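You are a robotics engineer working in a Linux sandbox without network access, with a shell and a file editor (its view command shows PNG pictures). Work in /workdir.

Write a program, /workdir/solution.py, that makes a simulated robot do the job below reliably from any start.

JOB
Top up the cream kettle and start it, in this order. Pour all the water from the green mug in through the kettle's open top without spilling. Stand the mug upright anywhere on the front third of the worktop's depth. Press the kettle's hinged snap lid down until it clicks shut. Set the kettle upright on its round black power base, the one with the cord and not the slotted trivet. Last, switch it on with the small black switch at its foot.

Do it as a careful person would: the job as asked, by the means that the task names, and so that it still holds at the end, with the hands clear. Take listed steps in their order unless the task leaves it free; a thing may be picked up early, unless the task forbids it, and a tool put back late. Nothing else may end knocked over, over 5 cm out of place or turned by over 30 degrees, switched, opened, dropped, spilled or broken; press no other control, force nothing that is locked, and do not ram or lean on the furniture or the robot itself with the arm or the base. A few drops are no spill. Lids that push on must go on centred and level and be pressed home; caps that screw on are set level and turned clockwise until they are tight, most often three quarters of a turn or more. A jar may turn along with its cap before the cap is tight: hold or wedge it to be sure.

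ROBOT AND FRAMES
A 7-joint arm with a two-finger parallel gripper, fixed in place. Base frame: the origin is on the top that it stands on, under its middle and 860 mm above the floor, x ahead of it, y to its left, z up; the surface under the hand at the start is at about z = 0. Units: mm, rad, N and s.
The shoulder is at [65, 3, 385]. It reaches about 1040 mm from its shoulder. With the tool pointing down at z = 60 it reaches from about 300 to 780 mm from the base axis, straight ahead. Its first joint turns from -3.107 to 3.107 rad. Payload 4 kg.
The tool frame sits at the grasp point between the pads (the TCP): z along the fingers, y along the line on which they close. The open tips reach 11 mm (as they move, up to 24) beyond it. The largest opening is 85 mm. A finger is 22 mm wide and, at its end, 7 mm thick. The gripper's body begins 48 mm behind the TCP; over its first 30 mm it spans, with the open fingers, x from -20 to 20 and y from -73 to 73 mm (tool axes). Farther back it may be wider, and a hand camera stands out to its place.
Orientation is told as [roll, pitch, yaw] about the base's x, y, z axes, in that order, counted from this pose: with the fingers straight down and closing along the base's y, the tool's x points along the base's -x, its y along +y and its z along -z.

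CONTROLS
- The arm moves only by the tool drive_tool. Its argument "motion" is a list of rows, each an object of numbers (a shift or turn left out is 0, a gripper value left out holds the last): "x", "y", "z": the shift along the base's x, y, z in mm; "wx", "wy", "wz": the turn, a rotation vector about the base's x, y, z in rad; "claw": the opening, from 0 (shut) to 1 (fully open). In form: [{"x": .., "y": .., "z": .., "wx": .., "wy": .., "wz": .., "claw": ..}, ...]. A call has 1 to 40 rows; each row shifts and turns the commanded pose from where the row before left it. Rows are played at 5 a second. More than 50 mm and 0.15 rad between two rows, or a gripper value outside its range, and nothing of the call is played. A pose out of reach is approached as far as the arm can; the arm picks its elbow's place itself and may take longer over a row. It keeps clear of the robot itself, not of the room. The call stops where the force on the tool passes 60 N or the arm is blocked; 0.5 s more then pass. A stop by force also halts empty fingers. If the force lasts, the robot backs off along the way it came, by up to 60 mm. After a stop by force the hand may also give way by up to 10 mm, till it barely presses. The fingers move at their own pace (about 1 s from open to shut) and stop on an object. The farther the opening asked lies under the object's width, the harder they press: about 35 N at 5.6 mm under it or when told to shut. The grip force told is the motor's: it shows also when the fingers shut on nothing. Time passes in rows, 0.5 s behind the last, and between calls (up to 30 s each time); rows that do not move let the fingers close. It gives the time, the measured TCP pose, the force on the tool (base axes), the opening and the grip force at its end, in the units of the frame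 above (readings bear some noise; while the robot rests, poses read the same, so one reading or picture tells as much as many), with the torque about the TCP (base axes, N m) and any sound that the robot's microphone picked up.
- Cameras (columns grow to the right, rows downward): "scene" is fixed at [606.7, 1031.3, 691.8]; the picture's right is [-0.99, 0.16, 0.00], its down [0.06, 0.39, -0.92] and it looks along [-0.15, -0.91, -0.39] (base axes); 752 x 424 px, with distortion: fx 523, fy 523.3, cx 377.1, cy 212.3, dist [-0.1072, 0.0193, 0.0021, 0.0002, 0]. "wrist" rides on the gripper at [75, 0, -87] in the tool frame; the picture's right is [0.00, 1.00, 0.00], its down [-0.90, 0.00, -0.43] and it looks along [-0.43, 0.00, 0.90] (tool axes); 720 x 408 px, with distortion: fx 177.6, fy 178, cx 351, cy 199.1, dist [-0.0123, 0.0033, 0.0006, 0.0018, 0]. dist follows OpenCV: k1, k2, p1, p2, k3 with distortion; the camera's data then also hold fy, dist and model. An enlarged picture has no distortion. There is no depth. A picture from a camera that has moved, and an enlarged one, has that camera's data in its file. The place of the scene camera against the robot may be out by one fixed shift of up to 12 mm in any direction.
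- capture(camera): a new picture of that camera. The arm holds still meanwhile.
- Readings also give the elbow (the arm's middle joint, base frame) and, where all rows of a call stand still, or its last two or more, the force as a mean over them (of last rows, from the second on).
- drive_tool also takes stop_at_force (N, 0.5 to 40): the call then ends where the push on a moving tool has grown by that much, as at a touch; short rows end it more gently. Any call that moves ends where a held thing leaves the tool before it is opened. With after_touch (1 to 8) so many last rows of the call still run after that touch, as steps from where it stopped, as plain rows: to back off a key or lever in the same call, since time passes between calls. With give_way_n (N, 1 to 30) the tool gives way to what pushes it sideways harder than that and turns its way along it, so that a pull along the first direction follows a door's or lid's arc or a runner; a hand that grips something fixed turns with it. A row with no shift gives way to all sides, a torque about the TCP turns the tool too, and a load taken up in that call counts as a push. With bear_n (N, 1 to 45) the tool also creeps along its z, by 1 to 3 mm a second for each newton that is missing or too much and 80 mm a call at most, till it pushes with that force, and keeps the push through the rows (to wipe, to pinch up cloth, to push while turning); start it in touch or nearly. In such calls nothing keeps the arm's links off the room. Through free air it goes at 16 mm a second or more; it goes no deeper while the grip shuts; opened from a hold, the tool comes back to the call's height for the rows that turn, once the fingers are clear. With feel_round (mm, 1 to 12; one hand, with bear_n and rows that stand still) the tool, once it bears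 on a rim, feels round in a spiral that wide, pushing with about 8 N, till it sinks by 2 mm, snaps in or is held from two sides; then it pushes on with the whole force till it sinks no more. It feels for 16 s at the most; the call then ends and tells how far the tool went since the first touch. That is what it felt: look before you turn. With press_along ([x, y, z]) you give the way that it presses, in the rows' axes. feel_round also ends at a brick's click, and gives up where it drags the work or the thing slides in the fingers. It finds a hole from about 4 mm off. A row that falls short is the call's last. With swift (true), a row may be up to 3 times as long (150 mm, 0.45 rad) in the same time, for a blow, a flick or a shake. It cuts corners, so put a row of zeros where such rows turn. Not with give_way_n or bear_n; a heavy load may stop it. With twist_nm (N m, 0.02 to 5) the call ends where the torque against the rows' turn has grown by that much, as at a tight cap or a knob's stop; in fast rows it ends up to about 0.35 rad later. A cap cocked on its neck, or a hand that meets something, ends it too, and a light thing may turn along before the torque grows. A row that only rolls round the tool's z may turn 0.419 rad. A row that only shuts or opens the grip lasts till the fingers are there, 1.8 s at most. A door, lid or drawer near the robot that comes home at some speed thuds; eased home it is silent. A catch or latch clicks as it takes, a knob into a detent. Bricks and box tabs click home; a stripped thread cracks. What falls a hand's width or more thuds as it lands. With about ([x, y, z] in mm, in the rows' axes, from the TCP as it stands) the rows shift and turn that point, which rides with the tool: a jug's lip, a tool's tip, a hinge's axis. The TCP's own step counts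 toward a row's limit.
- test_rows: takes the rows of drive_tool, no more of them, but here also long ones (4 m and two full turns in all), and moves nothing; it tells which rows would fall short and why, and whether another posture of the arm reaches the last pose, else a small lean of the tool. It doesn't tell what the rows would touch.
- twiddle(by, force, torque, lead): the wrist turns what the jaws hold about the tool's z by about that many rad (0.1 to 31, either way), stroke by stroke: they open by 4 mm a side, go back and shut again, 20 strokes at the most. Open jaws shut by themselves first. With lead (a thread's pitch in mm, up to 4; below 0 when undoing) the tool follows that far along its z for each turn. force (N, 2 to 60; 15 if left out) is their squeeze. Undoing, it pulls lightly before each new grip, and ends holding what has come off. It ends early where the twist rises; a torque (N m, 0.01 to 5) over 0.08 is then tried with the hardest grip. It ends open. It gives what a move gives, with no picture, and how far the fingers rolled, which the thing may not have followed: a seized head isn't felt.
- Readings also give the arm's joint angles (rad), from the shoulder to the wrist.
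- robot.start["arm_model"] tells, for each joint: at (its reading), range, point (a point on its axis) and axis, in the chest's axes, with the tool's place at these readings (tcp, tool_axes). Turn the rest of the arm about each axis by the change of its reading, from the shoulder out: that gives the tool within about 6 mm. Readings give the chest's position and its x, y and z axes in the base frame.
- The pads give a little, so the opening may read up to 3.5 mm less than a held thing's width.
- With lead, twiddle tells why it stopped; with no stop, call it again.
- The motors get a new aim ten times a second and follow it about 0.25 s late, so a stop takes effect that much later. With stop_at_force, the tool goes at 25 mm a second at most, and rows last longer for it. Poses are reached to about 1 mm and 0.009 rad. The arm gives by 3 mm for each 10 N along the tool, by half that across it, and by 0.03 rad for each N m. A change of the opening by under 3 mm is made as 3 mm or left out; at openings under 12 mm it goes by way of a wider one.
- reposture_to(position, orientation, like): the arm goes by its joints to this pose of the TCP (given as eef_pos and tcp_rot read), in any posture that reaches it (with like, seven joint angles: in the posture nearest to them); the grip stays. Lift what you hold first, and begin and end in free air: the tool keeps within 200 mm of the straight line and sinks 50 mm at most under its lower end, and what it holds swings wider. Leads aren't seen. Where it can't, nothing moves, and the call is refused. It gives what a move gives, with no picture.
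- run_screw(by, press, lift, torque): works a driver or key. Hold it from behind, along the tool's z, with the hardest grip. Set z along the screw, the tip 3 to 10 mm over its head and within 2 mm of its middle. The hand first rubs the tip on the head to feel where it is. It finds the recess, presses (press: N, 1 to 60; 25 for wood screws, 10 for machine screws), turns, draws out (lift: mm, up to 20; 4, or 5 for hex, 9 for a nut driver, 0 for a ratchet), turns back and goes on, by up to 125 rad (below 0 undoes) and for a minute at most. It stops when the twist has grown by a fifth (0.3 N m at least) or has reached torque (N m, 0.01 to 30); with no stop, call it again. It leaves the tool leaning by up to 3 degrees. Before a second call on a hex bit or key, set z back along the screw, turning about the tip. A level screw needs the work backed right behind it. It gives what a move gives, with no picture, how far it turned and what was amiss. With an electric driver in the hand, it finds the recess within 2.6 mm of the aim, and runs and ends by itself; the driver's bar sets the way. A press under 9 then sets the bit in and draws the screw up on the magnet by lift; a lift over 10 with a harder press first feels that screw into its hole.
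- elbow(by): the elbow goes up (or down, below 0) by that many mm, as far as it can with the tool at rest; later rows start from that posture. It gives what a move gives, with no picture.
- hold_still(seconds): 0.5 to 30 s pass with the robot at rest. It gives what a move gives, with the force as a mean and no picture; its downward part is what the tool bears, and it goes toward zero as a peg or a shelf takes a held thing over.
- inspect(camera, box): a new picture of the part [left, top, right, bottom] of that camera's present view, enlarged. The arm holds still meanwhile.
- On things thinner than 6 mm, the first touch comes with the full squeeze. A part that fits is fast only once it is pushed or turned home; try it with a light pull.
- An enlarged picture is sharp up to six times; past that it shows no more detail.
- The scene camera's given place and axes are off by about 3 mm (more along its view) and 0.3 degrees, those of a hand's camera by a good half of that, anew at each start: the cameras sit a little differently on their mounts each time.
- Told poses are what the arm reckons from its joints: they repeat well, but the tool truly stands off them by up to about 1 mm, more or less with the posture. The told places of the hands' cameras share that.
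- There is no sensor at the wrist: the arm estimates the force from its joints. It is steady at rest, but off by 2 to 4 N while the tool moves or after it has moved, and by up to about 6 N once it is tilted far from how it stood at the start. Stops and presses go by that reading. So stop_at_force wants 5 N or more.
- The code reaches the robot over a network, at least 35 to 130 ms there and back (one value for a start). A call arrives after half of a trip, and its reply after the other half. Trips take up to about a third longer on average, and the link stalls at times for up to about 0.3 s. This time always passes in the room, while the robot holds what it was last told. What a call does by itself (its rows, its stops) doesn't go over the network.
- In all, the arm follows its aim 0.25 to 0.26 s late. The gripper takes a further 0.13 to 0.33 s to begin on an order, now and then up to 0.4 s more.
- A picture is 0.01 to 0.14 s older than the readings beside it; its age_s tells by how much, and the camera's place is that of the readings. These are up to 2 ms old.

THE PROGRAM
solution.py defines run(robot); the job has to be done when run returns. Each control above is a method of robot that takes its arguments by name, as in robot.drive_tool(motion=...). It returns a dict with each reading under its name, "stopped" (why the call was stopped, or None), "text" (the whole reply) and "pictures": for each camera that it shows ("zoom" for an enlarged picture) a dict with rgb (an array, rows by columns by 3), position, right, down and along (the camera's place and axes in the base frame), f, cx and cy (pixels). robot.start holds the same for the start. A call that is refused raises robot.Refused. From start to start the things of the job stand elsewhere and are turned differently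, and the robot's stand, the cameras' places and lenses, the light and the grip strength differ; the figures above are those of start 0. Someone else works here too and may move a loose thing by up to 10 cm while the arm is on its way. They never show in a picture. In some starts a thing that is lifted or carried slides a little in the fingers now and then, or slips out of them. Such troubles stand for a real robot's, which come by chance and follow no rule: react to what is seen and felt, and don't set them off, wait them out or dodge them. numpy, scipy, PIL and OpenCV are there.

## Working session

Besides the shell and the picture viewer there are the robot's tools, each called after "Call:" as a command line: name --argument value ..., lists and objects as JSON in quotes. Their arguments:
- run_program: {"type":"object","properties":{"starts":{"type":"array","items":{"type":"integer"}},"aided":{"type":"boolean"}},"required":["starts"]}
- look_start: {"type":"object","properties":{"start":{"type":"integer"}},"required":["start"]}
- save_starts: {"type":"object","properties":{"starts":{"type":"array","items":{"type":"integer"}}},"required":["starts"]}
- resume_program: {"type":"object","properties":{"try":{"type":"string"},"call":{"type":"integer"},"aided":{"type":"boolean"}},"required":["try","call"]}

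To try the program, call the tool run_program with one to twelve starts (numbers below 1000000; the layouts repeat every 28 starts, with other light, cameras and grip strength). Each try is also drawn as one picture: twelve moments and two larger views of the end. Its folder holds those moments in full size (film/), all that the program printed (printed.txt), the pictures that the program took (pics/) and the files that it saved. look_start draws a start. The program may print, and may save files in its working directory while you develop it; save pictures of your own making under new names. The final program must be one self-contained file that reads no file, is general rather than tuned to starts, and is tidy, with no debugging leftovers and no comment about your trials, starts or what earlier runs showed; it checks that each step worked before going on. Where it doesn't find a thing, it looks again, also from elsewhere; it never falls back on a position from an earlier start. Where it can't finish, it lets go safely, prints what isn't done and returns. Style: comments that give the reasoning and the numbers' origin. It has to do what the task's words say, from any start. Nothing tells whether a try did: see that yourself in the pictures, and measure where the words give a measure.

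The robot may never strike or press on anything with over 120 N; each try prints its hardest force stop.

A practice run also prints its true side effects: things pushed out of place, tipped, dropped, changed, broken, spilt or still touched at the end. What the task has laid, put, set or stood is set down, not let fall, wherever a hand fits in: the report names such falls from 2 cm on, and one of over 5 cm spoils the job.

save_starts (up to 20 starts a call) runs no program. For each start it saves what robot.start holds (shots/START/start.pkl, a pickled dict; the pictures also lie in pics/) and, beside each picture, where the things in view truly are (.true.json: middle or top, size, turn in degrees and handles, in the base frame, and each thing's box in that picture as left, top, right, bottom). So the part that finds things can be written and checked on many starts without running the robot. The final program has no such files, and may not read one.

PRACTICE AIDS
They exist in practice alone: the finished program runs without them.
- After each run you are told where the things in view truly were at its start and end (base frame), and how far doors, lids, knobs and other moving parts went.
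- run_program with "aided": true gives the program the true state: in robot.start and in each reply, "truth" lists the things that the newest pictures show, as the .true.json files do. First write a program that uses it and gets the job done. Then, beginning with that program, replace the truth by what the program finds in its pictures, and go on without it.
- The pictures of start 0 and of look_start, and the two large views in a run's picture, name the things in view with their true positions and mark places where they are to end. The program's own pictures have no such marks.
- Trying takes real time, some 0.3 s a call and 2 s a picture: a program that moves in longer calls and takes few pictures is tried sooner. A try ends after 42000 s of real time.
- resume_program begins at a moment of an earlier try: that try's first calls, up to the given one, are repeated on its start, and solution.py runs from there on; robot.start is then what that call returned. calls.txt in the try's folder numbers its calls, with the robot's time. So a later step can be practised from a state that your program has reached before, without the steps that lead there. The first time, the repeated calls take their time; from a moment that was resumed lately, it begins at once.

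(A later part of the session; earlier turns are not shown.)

```bash
cd /workdir && cat src/f_models.py src/g_eyes.py
```

```text
# ---------------------------------------------------------------- how the things look
# A mesh is a stack of four-cornered faces, each with the colour that it shows. Unlike the
# shapes above, which are rounded up, the meshes follow the outlines as closely as they can.

GREEN, CREAM, DARK, PALE, VAGUE, NOTHING = range(6)  # what is vague shines and has no sure edge
Mesh = namedtuple("Mesh", "faces colours")


def joined(*meshes):
    return Mesh(*(np.concatenate(part) for part in zip(*meshes)))


def placed(frame, mesh):
    return Mesh(carried(frame, mesh.faces), mesh.colours)


def skin(rings, colour):
    """Faces between rings of points, cut so short that nearer ones can be drawn over farther."""
    rings = np.concatenate([np.linspace(a, b, 1 + int(np.linalg.norm(a - b, axis=1).max() / 18), False)
                            for a, b in zip(rings, rings[1:])] + [rings[-1][None]])
    beside = np.roll(rings, -1, 1)
    faces = np.stack([rings[:-1], beside[:-1], beside[1:], rings[1:]], 2).reshape(-1, 4, 3)
    return Mesh(faces, np.full(len(faces), colour))


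def lathe(profile, colour, count=36, middle=(0, 0, 0)):
    """A round shape from its (radius, height) pairs, told from the outside's bottom up."""
    return skin([ring(radius, z, count, middle) for radius, z in profile], colour)


def tube(line, thick, wide, colour):
    """A bar along a line in the x-z plane, with half its thickness and half its width."""
    frames = aimed(line, np.gradient(line, axis=0), EY)
    return skin(carried(frames, ring(1, 0, 12) * [wide, thick, 0]), colour)


def block(low, high, colour):
    outline = np.array([[0, 0, 0], [1, 0, 0], [1, 1, 0], [0, 1, 0.0]])
    shut = outline * [0, 1, 0] + 0.5 * EX
    return skin(low + np.array([shut, outline, outline + UP, shut + UP]) * np.subtract(high, low), colour)


@cache
def kettle_mesh(lid):
    cover = lathe([(0, 192), (52, 192), (52, 197), (59, 197), (59, 200.5), (40, 204.5), (0, 208)], DARK)
    cover.faces[..., 0] = np.maximum(cover.faces[..., 0], -42)
    knob = lathe([(5.5, 207), (5.5, 217), (12, 219), (12, 224.5), (8, 226.5), (0, 226.5)], DARK, 12, KNOB * EX)
    switch = joined(block([98, -12.7, 18], [126, 12.7, 24], DARK), block([76, -4, 19], [100, 4, 24], DARK))
    return joined(lathe([(0, 0), (79, 0), (77, 15)], DARK),  # foot
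                  lathe([(77.5, 15), (60, 194)], CREAM),  # body
                  lathe([(59.7, 194), (59.7, 195.7), (56.7, 195.7)], PALE),  # steel rim
                  lathe([(56.7, 195.7), (60, 110), (0, 110)], DARK),  # inside
                  lathe([(12, 160), (26, 197), (0, 197)], VAGUE, 12, -53 * EX),  # steel spout
                  block([57.7, -13.4, 197], [63.7, 13.4, 203], DARK),  # hinge
                  tube(KETTLE_HANDLE, 11.2, 11.4, DARK), placed(switch_frame(), switch),
                  placed(lid_frame(lid), joined(cover, knob)))


MUG_MESH = joined(lathe([(0, 0), (36.5, 0), (37.2, 6), (40.5, 94), (37.5, 95.4)], GREEN),
                  lathe([(37.5, 95.4), (35.3, 94), (35.3, 9)], PALE),
                  lathe([(35.3, 9), (0, 9)], DARK), tube(MUG_HANDLE, 5.1, 7.1, GREEN))
BASE_MESH = lathe([(89.5, 0), (89.5, 24.5), (83, 24.5), (83, BASE_SEAT), (0, BASE_SEAT)], DARK, 60)


def mesh_of(name, lid):
    return {"mug": MUG_MESH, "base": BASE_MESH}.get(name) or kettle_mesh(lid)
# ---------------------------------------------------------------- seeing

STEPS = np.arange(-24, 25)  # places across an outline at which the picture's edges are rated
# About a third of what a true edge of each colour rates; a model that wants an edge where
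# there is none loses that much.
CHANCE = np.array([0.25, 0.2, 0.25, 0.12])
Outline = namedtuple("Outline", "points across colours length")
# A match's evidence is the sum of its outlines' ratings, its quality their mean.
Match = namedtuple("Match", "pose shift evidence quality lengths")
NO_MATCH = Match(None, None, -np.inf, 0, None)


def colour_maps(rgb, white):
    """How green, how cream and how dark each pixel is against the worktop's colour. The
    mug has 0.4 more green than it, the kettle 0.08 less blue; wood is redder than either."""
    r, g, b = np.moveaxis(cv2.GaussianBlur((rgb / white).astype(np.float32), (0, 0), 0.6), -1, 0)
    light = (r + 2 * g + b) / 4
    green = (g - np.maximum(r, b)) / (g + 0.15) / 0.25
    cream = (np.minimum(r + 0.02, g) - b - 3 * np.maximum(r - g, 0)) / (g + 0.1) / 0.07
    cream = (np.clip(cv2.GaussianBlur(cream, (0, 0), 1), 0, 1) * np.clip(4 * light - 1.2, 0, 1)
             * np.clip(1.5 - 3 * green, 0, 1))
    return np.dstack([np.clip(green, 0, 1), cream, np.clip(1.2 - light, 0, 1.2)])


def rated(fall, colours):
    """How well edges suit an outline, from the fall of the colour maps across them: by the
    fall in its own colour, and less by any change, since gloss can hide the colour."""
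    own = np.einsum("ijk,ik->ij", fall, np.eye(4, 3, dtype=np.float32)[colours])
    change = np.hypot(fall[..., GREEN], fall[..., DARK])
    return 0.65 * own / np.hypot(own, 0.25) + 0.35 * change / np.hypot(change, 0.15) - CHANCE[colours, None]


class Picture:
    def __init__(self, data, white):
        self.rgb, self.maps = data["rgb"], colour_maps(data["rgb"], white)
        self.eye = self.told = np.array(data["position"])
        self.axes = np.array([data["right"], data["down"], data["along"]]).T
        self.f, self.middle = np.array([data["f"], data.get("fy", data["f"])]), np.array([data["cx"], data["cy"]])
        self.dist, self.size = data.get("dist", [0] * 5), np.array(self.rgb.shape[1::-1])
        self.robot = self.cover = np.full(self.size[::-1], FAR, np.float32)

    def light(self):
        return np.log(self.rgb.mean(2, np.float32) + 8)

    def distorted(self, xy):
        k1, k2, p1, p2, k3 = self.dist
        r2 = (xy ** 2).sum(-1, keepdims=True)
        return xy * (1 + r2 * (k1 + r2 * (k2 + r2 * k3)) + 2 * (xy @ [p2, p1])[..., None]) + r2 * [p2, p1]

    def project(self, points):
        """Pixels; what is behind the camera or far beside the picture lands just outside it."""
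        p = (points - self.eye) @ self.axes
        xy = p[..., :2] / np.maximum(p[..., 2:], 1e-3)
        beside = np.abs(xy * self.f / (0.8 * self.size + np.abs(self.middle - self.size / 2)))
        xy /= np.maximum(np.maximum(beside[..., :1], beside[..., 1:]), 1)
        return self.distorted(xy) * self.f + self.middle

    def rays(self, pixels):
        xy = seen = (pixels - self.middle) / self.f
        for _ in range(5):
            xy = xy + seen - self.distorted(xy)
        return unit(xy @ self.axes.T[:2] + self.axes[:, 2])

    def far(self, points):
        return np.linalg.norm(points - self.eye, axis=-1)

    def scale(self, points):
        """Pixels to the mm at these points."""
        return self.f[0] / max(np.median((points - self.eye) @ self.axes[:, 2]), 50)

    def read(self, image, pixels, far):
        """An image's values at a table of pixels, and whether what is that far away shows there."""
        values, cover = (cv2.remap(layer, pixels.astype(np.float32), None, cv2.INTER_LINEAR)
                         for layer in (image, self.cover))
        return values, cover > far

    def read_at(self, image, points):
        return self.read(image, self.project(points), self.far(points))

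    def draw(self, faces, colours, corner=0, zoom=1, size=None):
        """The distance and the colour of the nearest face at each pixel of a part of the picture."""
        toward = faces.mean(1) - self.eye
        outward = np.cross(faces[:, 2] - faces[:, 0], faces[:, 3] - faces[:, 1])
        shown = ((toward * outward).sum(1) < 0) & ((faces - self.eye) @ self.axes[:, 2] > 5).all(1)
        far, colours = np.linalg.norm(toward[shown], axis=1), colours[shown]
        corners = np.rint((self.project(faces[shown]) - corner) * zoom * 16).astype(np.int32)
        canvas = np.full((*(self.size if size is None else size)[::-1], 2), [FAR, NOTHING], np.float32)
        for i in np.argsort(-far):
            cv2.fillConvexPoly(canvas, corners[i], (far[i], float(colours[i])), shift=4)
        return canvas[..., 0], canvas[..., 1]

    def hide(self, parts):
        """Notes which pixels the robot's balls cover, and from what distance on."""
        discs = carried(aimed(parts[:, :3], self.eye - parts[:, :3], self.axes[:, 1] + 0.01),
                        times(parts[:, 3:], ring(1.05, 0, 10)))
        self.robot = self.cover = cv2.erode(self.draw(discs, np.zeros(len(parts)))[0], np.ones((5, 5)))

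    def outline(self, mesh, most=600):
        """Points on the borders of a mesh's colours, the directions from inside to outside in
        the picture, and how many pixels of border each point stands for."""
        pixels = np.clip(self.project(mesh.faces[::3, 0]), 0, self.size)
        corner, size = pixels.min(0) - 8, np.ptp(pixels, axis=0) + 16
        zoom = max(most / 3 / size.max(), 1)
        far, colour = self.draw(*mesh, corner, zoom, (size * zoom).astype(int))
        far, sure = cv2.erode(far, None), cv2.dilate(np.uint8(colour == VAGUE), None) == 0
        found = []
        for c in (GREEN, CREAM, DARK, PALE):
            mask = np.uint8(colour == c)
            y, x = np.nonzero((mask > cv2.erode(mask, None)) & sure)
            soft = cv2.GaussianBlur(np.float32(mask), (0, 0), 1.2)
            found.append(np.column_stack([x, y, far[y, x], np.full(len(x), c)] + [
                -cv2.Sobel(soft, -1, *d)[y, x] for d in ((1, 0), (0, 1))]))
        found = np.vstack(found)
        found = found[np.hypot(found[:, 4], found[:, 5]) > 0.6]
        every = 1 + len(found) // most
        pixels, far, colours, across = np.split(found[::every], [2, 3, 4], 1)
        points = self.eye + far * self.rays(pixels / zoom + corner)
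        fine = max(self.scale(points), 1) if len(points) else 1  # the meshes are no finer than 1 mm
        return Outline(points, unit(across), colours[:, 0].astype(int), every / zoom / fine)

    def ratings(self, outline, step):
        """The ratings at places across an outline, `step` pixels apart, and the length that shows."""
        pixels = self.project(outline.points)[:, None] + times(STEPS * step, outline.across[:, None])
        maps, free = self.read(self.maps, pixels, self.far(outline.points)[:, None])
        blur, free = max(1.5, 0.9 / step), ndimage.minimum_filter1d(free, 5)
        shown = free[:, -STEPS[0]]
        ratings = rated(-2.5 * blur * ndimage.gaussian_filter1d(maps, blur, 1, 1), outline.colours)
        return ratings * free * shown[:, None] * outline.length, shown.sum() * outline.length

    def scan(self, mesh, guesses, shifts):
        """The evidence for each of some poses close together, moved by each of the shifts."""
        blur = np.clip(4 * self.scale(place_of(guesses) + 80 * UP), 1.2, 5)
        soft = cv2.GaussianBlur(self.maps, (0, 0), blur)
        falls = np.dstack([cv2.Sobel(soft, -1, *d, scale=-2.5 * blur / 8) for d in ((1, 0), (0, 1))])
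        evidence = np.zeros((len(guesses), len(shifts)))
        for i, guess in enumerate(guesses):
            outline = self.outline(placed(guess, mesh), 160)
            if len(outline.points):
                fall, free = self.read_at(falls, outline.points[:, None] + shifts)
                fall = (outline.across[:, None, None].astype(np.float32) @ fall.reshape(*free.shape, 2, 3))[:, :, 0]
                evidence[i] = (rated(fall, outline.colours) * free).sum(0) * outline.length
        return evidence


def nudged(frame, by):
    return frame @ pose(by[..., :3], turned(by[..., 3:6]))


def fit(pictures, mesh, guess, spread, reaches):
    """Moves a mesh so that its outlines lie on the pictures' edges. `spread` tells how far
    it is likely to be off (three shifts, three turns) and how far the last picture's camera
    is. Each round looks `reach` mm to either side of the outlines, takes their motion as
    linear, and climbs by drawing samples ever closer around the best ones."""
    off, home, spread = np.zeros(9), pictures[-1].eye, np.array(spread)
    units = np.array([1, 1, 1, 0.014, 0.014, 0.014, 1, 1, 1])  # each moves an outline about 1 mm
    for reach in reaches:
        pictures[-1].eye, frame = home + off[6:], nudged(guess, off)
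        slopes, ratings, lengths = [np.zeros((1, 9))], [np.zeros((1, len(STEPS)))], np.zeros(len(pictures))
        for i, picture in enumerate(pictures):
            outline = picture.outline(placed(frame, mesh))
            if len(outline.points):
                moved = carried(nudged(guess, off + np.diag(units)) @ inverse(frame), outline.points)
                moved[6:] -= np.eye(3)[:, None] * (picture is pictures[-1])
                step = max(reach * picture.scale(outline.points) / 16, 0.3)
                motion = picture.project(moved) - picture.project(outline.points)
                rating, lengths[i] = picture.ratings(outline, step)
                slopes.append((motion * outline.across).sum(-1).T / step)
                ratings.append(rating)
        slopes, ratings = np.vstack(slopes), np.vstack(ratings)
        rows = np.arange(len(slopes)) * len(STEPS)
        best, scatter = np.zeros(9), np.diag(np.minimum(spread / units, reach / 2))
        for blur in (4, 3, 2, 1, 0.5, 0.5):
            tries = best + RANDOM.normal(size=(300, 9)) @ scatter
            at = np.clip(np.rint(tries @ slopes.T).astype(int) - STEPS[0], 0, len(STEPS) - 1) + rows
            evidence = ndimage.gaussian_filter1d(ratings, blur).ravel()[at].sum(1)
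            evidence -= 2 * (((off + tries * units) / (spread + 1e-9)) ** 2).sum(1)
            top = tries[np.argsort(-evidence)[:30]]
            best = top.mean(0)
            scatter = np.linalg.qr((top - best) / np.sqrt(30) * 1.25, "r")
        off += best * units
    pictures[-1].eye = home
    return Match(nudged(guess, off), home + off[6:] - pictures[-1].told, evidence.max(),
                 evidence.max() / max(lengths.sum(), 100), lengths)


def best_of(matches):
    return max([NO_MATCH, *matches], key=lambda match: match.evidence)


def robot_balls(hand):
    """The hand, the arm's links and the stand's post and plate, as far as they hide things."""
    fingers = hand_balls(np.clip(hand.width, 0, FULL_OPENING))
    joints = hand.arm.forward(hand.q)[1][[1, 1, 3, 5]] * [[1, 1, 0], [1, 1, 1], [1, 1, 1], [1, 1, 1]]
    return np.vstack([np.column_stack([carried(hand.tool, fingers[:, :3]), fingers[:, 3]]),
                      balls(np.linspace(joints[:-1], joints[1:], 12), 60),
                      balls(np.linspace([-62, 175, 100], [-62, 175, 900], 24), 45),
                      balls(choices(range(-80, 110, 26), range(-105, 205, 28), [80]).T, 28)])


def darkening(picture, frames, ends, across):
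    """For each frame and each of many lines side by side, how surely a picture turns darker
    across that line. `across` holds the lines' offsets, in even steps."""
    lines = np.linspace(*ends, 30)[:, None] + across
    light, free = (values.reshape(-1, *lines.shape[:2])
                   for values in picture.read_at(picture.light(), carried(frames, lines.reshape(-1, 3))))
    fall = -ndimage.gaussian_filter1d(light, 1.5, 2, 1) / np.linalg.norm(across[1] - across[0])
    return (np.tanh(30 * fall) * ndimage.minimum_filter1d(free, 9, 2)).mean(1)


def square(half, step, z=0):
    side = np.arange(-half, half + 1, step)
    return choices(side, side, [z]).T


FLOOR, TOP_THICKNESS = -860.0, 30.0
# An outline that lies on its thing rates 0.2 to 0.5 on average, one on other things 0.1.
GOOD, FAIR = 0.25, 0.14
TILE = 128  # the worktop is searched in squares so small that a thing looks alike all over each
# The inner faces of the open pads, where they show on average.
PADS = joined(*[block([-11, y - 0.2, -26], [11, y + 0.2, 11], DARK) for y in (-44, 44)])


class Eyes:
    """Finds things in a pair of pictures. Neither camera is quite where it is told to be:
    the wrist's is placed by the fingers that it sees, the scene's by things that both see."""

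    def __init__(self, robot, hand):
        self.robot, self.hand = robot, hand
        self.whites, self.pictures, self.overviews = [128, 128], [], []
        self.mounts, self.shift, self.scene = [], np.zeros(3), None

    def scene_picture(self, around):
        """All of the scene, or an enlarged part round a kettle that is in view."""
        if around is not None:
            middle = place_of(around @ pose(80 * UP))[None]
            box = np.clip(self.scene.project(middle) + times([-210, 210], [self.scene.scale(middle)]),
                          0, self.scene.size).astype(int)
            if np.ptp(box, axis=0).min() > 40:
                reply = self.robot.inspect(camera="scene", box=box.ravel().tolist())
                return Picture(reply["pictures"]["zoom"], self.whites[1])
        self.scene = Picture(self.robot.capture(camera="scene")["pictures"]["scene"], self.whites[1])
        return self.scene

    def look(self, around=None):
        wrist = Picture(self.robot.capture(camera="wrist")["pictures"]["wrist"], self.whites[0])
        scene, tool = self.scene_picture(around), self.hand.tool
        self.pictures = [wrist, scene]
        if self.hand.width > FULL_OPENING - 1:
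            pads = fit([wrist], PADS, tool, [3, 3, 3, 0, 0, 0, 0, 0, 0], (6, 3, 1.5))
            if pads.quality > GOOD:
                self.mounts.append(-place_of(inverse(tool) @ pads.pose))
        wrist.eye = wrist.told + tool[:3, :3] @ np.median(self.mounts or [np.zeros(3)], 0)
        scene.eye = scene.told + self.shift
        for picture in self.pictures:
            picture.hide(robot_balls(self.hand))

    def room(self, room):
        """The room's frame by the dark floor beside the worktop's front edge and at the side
        wall's foot, and by the gap at the worktop's end, in all overviews from the wrist."""
        self.overviews.append(self.pictures[0])
        # Without a guess: the arm faces roughly along the worktop, with the wall just in reach.
        rounds = [(75, 330, 8), (3, 45, 1.5)] if room is None else [(3, 45, 1.5)]
        room = pose([800, 100, 0]) if room is None else room
        for turn, reach, step in rounds:
            frames = upright((0, 0, 0), np.linspace(-turn, turn, 61) * DEG) @ room
            offsets, front, side = np.arange(-reach, reach, step), 0, 0
            for picture in self.overviews:
                z = -TOP_THICKNESS * (carried(inverse(room), picture.eye[None])[0, 1] > 0)
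                front += darkening(picture, frames, [[-650, 0, z], [-100, 0, z]], times(offsets, EY))
                side += (darkening(picture, frames, [[0, -700, 0], [0, -10, 0]], times(offsets, EX)) / 2
                         - darkening(picture, frames, [[0, 150, FLOOR], [0, 1100, FLOOR]], times(offsets, EX)))
            i = np.argmax(front.max(1) + side.max(1))
            room = frames[i] @ pose([offsets[side[i].argmax()], offsets[front[i].argmax()], 0])
        self.score = np.array([front[i].max(), side[i].max()]) / len(self.overviews)
        if min(front[i].max(), side[i].max()) < 0.25:  # a line in full view gives 0.6 to 1
            return None
        # The brighter half of the front third is bare worktop, which stands for white.
        spots = carried(room, choices(range(-640, -30, 20), range(-230, -20, 20), [0]).T)
        for i, picture in enumerate(self.pictures):
            colours, free = picture.read_at(picture.rgb, spots[None])
            if free.sum() > 30:
                light = colours[free].sum(1)
                self.whites[i] = np.median(colours[free][light >= np.median(light)], 0)
        return room

    def mind_others(self, name, world):
        """Lets the mug and the kettle hide what is behind them."""
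        others = [placed(getattr(world, other), mesh_of(other, world.lid)) for other in ("mug", "kettle")
                  if other != name and getattr(world, other) is not None]
        for picture in self.pictures:
            picture.cover = picture.robot
            if others:
                picture.cover = np.minimum(picture.robot, cv2.erode(picture.draw(*joined(*others))[0], None))

    def scanned(self, mesh, place, yaws, shifts):
        """The best evidence among these turns at these shifts from a place, and that pose."""
        evidence = sum(picture.scan(mesh, upright(place, yaws), shifts) for picture in self.pictures)
        turn, shift = np.unravel_index(evidence.argmax(), evidence.shape)
        return evidence.max(), upright(place + shifts[shift], yaws[turn])

    def search(self, name, world, tiles):
        """The best match in the squares round these places, by a coarse scan, then a fine one."""
        mesh, turns = mesh_of(name, world.lid), np.arange(0, 1 if name == "base" else 360) * DEG
        coarse = [self.scanned(mesh, tile, turns[::45], square(TILE / 2, 8)) for tile in tiles]
        coarse.sort(key=lambda pair: -pair[0])
        fine = [self.scanned(mesh, place_of(guess), turns[::10], square(18, 6))[1] for _, guess in coarse[:3]]
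        matches = [self.refined(name, world, guess) for guess in fine]
        return best_of(match for match in matches if name != "base" or self.plain_black(match.pose))

    def plain_black(self, disc):
        """The base has a seventh of the worktop's brightness all over; the trivet is grey,
        and striped by its slots. The wrist's picture is the sharper one."""
        for picture in self.pictures:
            maps, free = picture.read_at(picture.maps, carried(disc, square(44, 4, BASE_SEAT))[None])
            if free.mean() > 0.3:
                return np.percentile(maps[free][:, DARK], 10) > 0.9
        return False

    def refined(self, name, world, guess):
        """A kettle on the base may ride aslant on its rim, if that suits the pictures clearly better."""
        on_base = (name == "kettle" and world.base is not None
                   and np.hypot(*place_of(inverse(world.base) @ guess)[:2]) < BASE_RADIUS)
        mesh, guess = mesh_of(name, world.lid), at_height(guess, BASE_SEAT * on_base)
        spread = np.array([10, 10, 0, 0, 0, 0.1 * (name != "base"), 5, 5, 5])
        match = fit(self.pictures, mesh, guess, spread, (16, 8, 4))
        if on_base:
            aslant = fit(self.pictures, mesh, guess, spread + [0, 0, 2, 0.03, 0.03, 0, 0, 0, 0], (16, 8, 4))
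            if aslant.evidence > 1.3 * abs(match.evidence):
                return aslant
        return match

    def find(self, name, world):
        """Measures a standing thing; if it is not where it was, searches outward from there.
        Gives its pose or None, and the lid's angle."""
        self.mind_others(name, world)
        known = getattr(world, name)
        lids = (world.lid, LID_OPEN + LID_AJAR - world.lid) if name == "kettle" and world.lid else (world.lid,)

        def with_lids(guess):
            return [(self.refined(name, world.but(lid=lid), guess), lid) for lid in lids if guess is not None]

        tiles = carried(world.room, choices(np.arange(-80, -800, -TILE), np.arange(-70, -700, -TILE), [0]).T)
        likely = (place_of(known) if known is not None
                  else carried(world.room, np.array([[-300, -600 if name == "base" else 100, 0]]))[0])
        tiles = tiles[np.argsort(np.linalg.norm(tiles - likely, axis=1))]
        found = [(NO_MATCH, world.lid)] + with_lids(known)
        for some in np.split(tiles, [8, 18]):
            if best_of(match for match, _ in found).quality < GOOD:
                found += with_lids(self.search(name, world, some).pose)
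        match, lid = max(found, key=lambda pair: pair[0].evidence)
        self.match = match
        if match.quality < FAIR:
            return None, world.lid
        if match.quality > GOOD and match.lengths.min() > 200:
            self.shift = match.shift
        self.pictures[1].eye = self.pictures[1].told + match.shift
        return match.pose, lid

    def watch(self, name, world):
        """The new pose of a thing that is clearly no longer where it stood, else the old one."""
        self.mind_others(name, world)
        known = getattr(world, name)
        still = self.match = fit(self.pictures, mesh_of(name, world.lid), known, [2, 2, 0, 0, 0, 0.02, 3, 3, 3], (4,))
        if still.quality > GOOD or still.lengths.sum() < 100:
            return known
        other = best_of([self.search(name, world, place_of(known) + square(TILE / 2, TILE)),
                         self.refined(name, world, known)])
        self.other = other
        return other.pose if other.quality > FAIR and other.evidence > 1.4 * max(still.evidence, 0) + 60 else known

    def in_hand(self, name, world):
        """The pose of the held thing, which may have slid down and tipped about the pads.
        The kettle may also have swung round its handle."""
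        self.mind_others(name, world)
        thing, swings = getattr(world, name), name == "kettle"
        pads = pose(place_of(self.hand.tool), thing[:3, :3])
        hold = inverse(pads) @ thing
        mesh, spread = placed(hold, mesh_of(name, world.lid)), [3, 3, 6, 0.1, 0.1, 0.15 * swings, 3, 3, 3]
        best = fit(self.pictures, mesh, pads, spread, (12, 6, 3))
        for _ in range(3):
            if best.quality < GOOD:
                guesses = nudged(pads, RANDOM.normal(size=(12, 6)) * [3, 3, 12, 0.1, 0.1, 0.35 * swings] - 10 * np.eye(6)[2])
                rough = best_of([best] + [fit(self.pictures, mesh, guess, spread, (20, 8)) for guess in guesses])
                best = fit(self.pictures, mesh, rough.pose, spread, (6, 3))
        self.match = best
        if best.quality < FAIR:
            return None
        self.pictures[1].eye = self.pictures[1].told + best.shift
        return best.pose @ hold

    def base_under(self, world):
        """The base measured in the same pictures as the kettle, so that the cameras' errors cancel."""
        self.mind_others("base", world)
        match = fit(self.pictures, BASE_MESH, world.base, [3, 3, 0, 0, 0, 0, 2, 2, 2], (8, 4, 2))
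        self.match = match
        return match.pose if match.quality > FAIR else world.base

    def cord(self, world):
        """Where a cord that runs across the base to the plug comes over the far rim, or None.
        From above, it is a thin line a tenth lighter or darker than the smooth seat."""
        middle = place_of(world.base) + (BASE_RIM + 3) * UP
        frames = upright(middle, bearing(world.plug() - middle) + np.arange(-50, 51, 2) * DEG)
        grid = square(72, 2).reshape(73, 73, 3)
        inside, picture, best = np.linalg.norm(grid, axis=-1) < 60, self.pictures[0], (0.08, None)
        self.score = 0
        for frame in frames:
            light, free = picture.read_at(picture.light(), carried(frame, grid))
            light = ndimage.uniform_filter1d(light, 9, 0)
            left, right = light - np.roll(light, 3, 1), light - np.roll(light, -3, 1)
            ridge = np.minimum(np.abs(left), np.abs(right)) * (left * right > 0) * free * inside
            ridge = np.minimum(ridge, 0.15).sum(0) / np.maximum(inside.sum(0), 44)
            self.score = max(self.score, ridge.max())
            if ridge.max() > best[0]:
                aside = grid[0, ridge.argmax(), 1]
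                best = ridge.max(), carried(frame, np.array([[-np.sqrt(BASE_RADIUS ** 2 - aside ** 2), aside, 0]]))[0]
        return best[1]

    def tall(self, world, pictures):
        """A function that tells how far points are, sideways, from tall things near the base.
        A spot is low if a picture shows the board's wood, or the grey of worktop or trivet,
        through it at the height at which the food is widest."""
        half, cell = 330, 3
        middle, count = place_of(world.base), 2 * half // cell + 1
        spots = square(half, cell, CLUTTER / 2).reshape(count, count, 3)
        low = np.hypot(spots[..., 0], spots[..., 1]) < BASE_RADIUS + 13
        for picture in pictures:
            colours, free = picture.read_at(cv2.blur(picture.rgb / self.whites[0], (3, 3)), middle + spots)
            r, g, b = np.moveaxis(colours, -1, 0)
            wood = (b < 0.74 * r) & (b < 0.9 * g) & (r > 1.1 * g)
            grey = (g > 0.22) & (np.ptp(colours, axis=-1) < 0.03 + 0.05 * g)
            bare = ndimage.binary_closing(free & (wood | grey))
            low |= ndimage.binary_opening(bare, iterations=7)  # without the glints on the food
        # Peeling 15 mm off the rest removes the cord and shadows; 12 mm more are put back on.
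        core = cell * ndimage.distance_transform_edt(~low) > 15
        side = cell * (ndimage.distance_transform_edt(~core) - ndimage.distance_transform_edt(core)) - 15 - 12

        def distance(p):
            off = (p - middle)[..., :2]
            inside = ndimage.map_coordinates(side, np.moveaxis(off + half, -1, 0) / cell, order=1)
            return np.minimum(inside, half - np.linalg.norm(off, axis=-1))

        return distance
```

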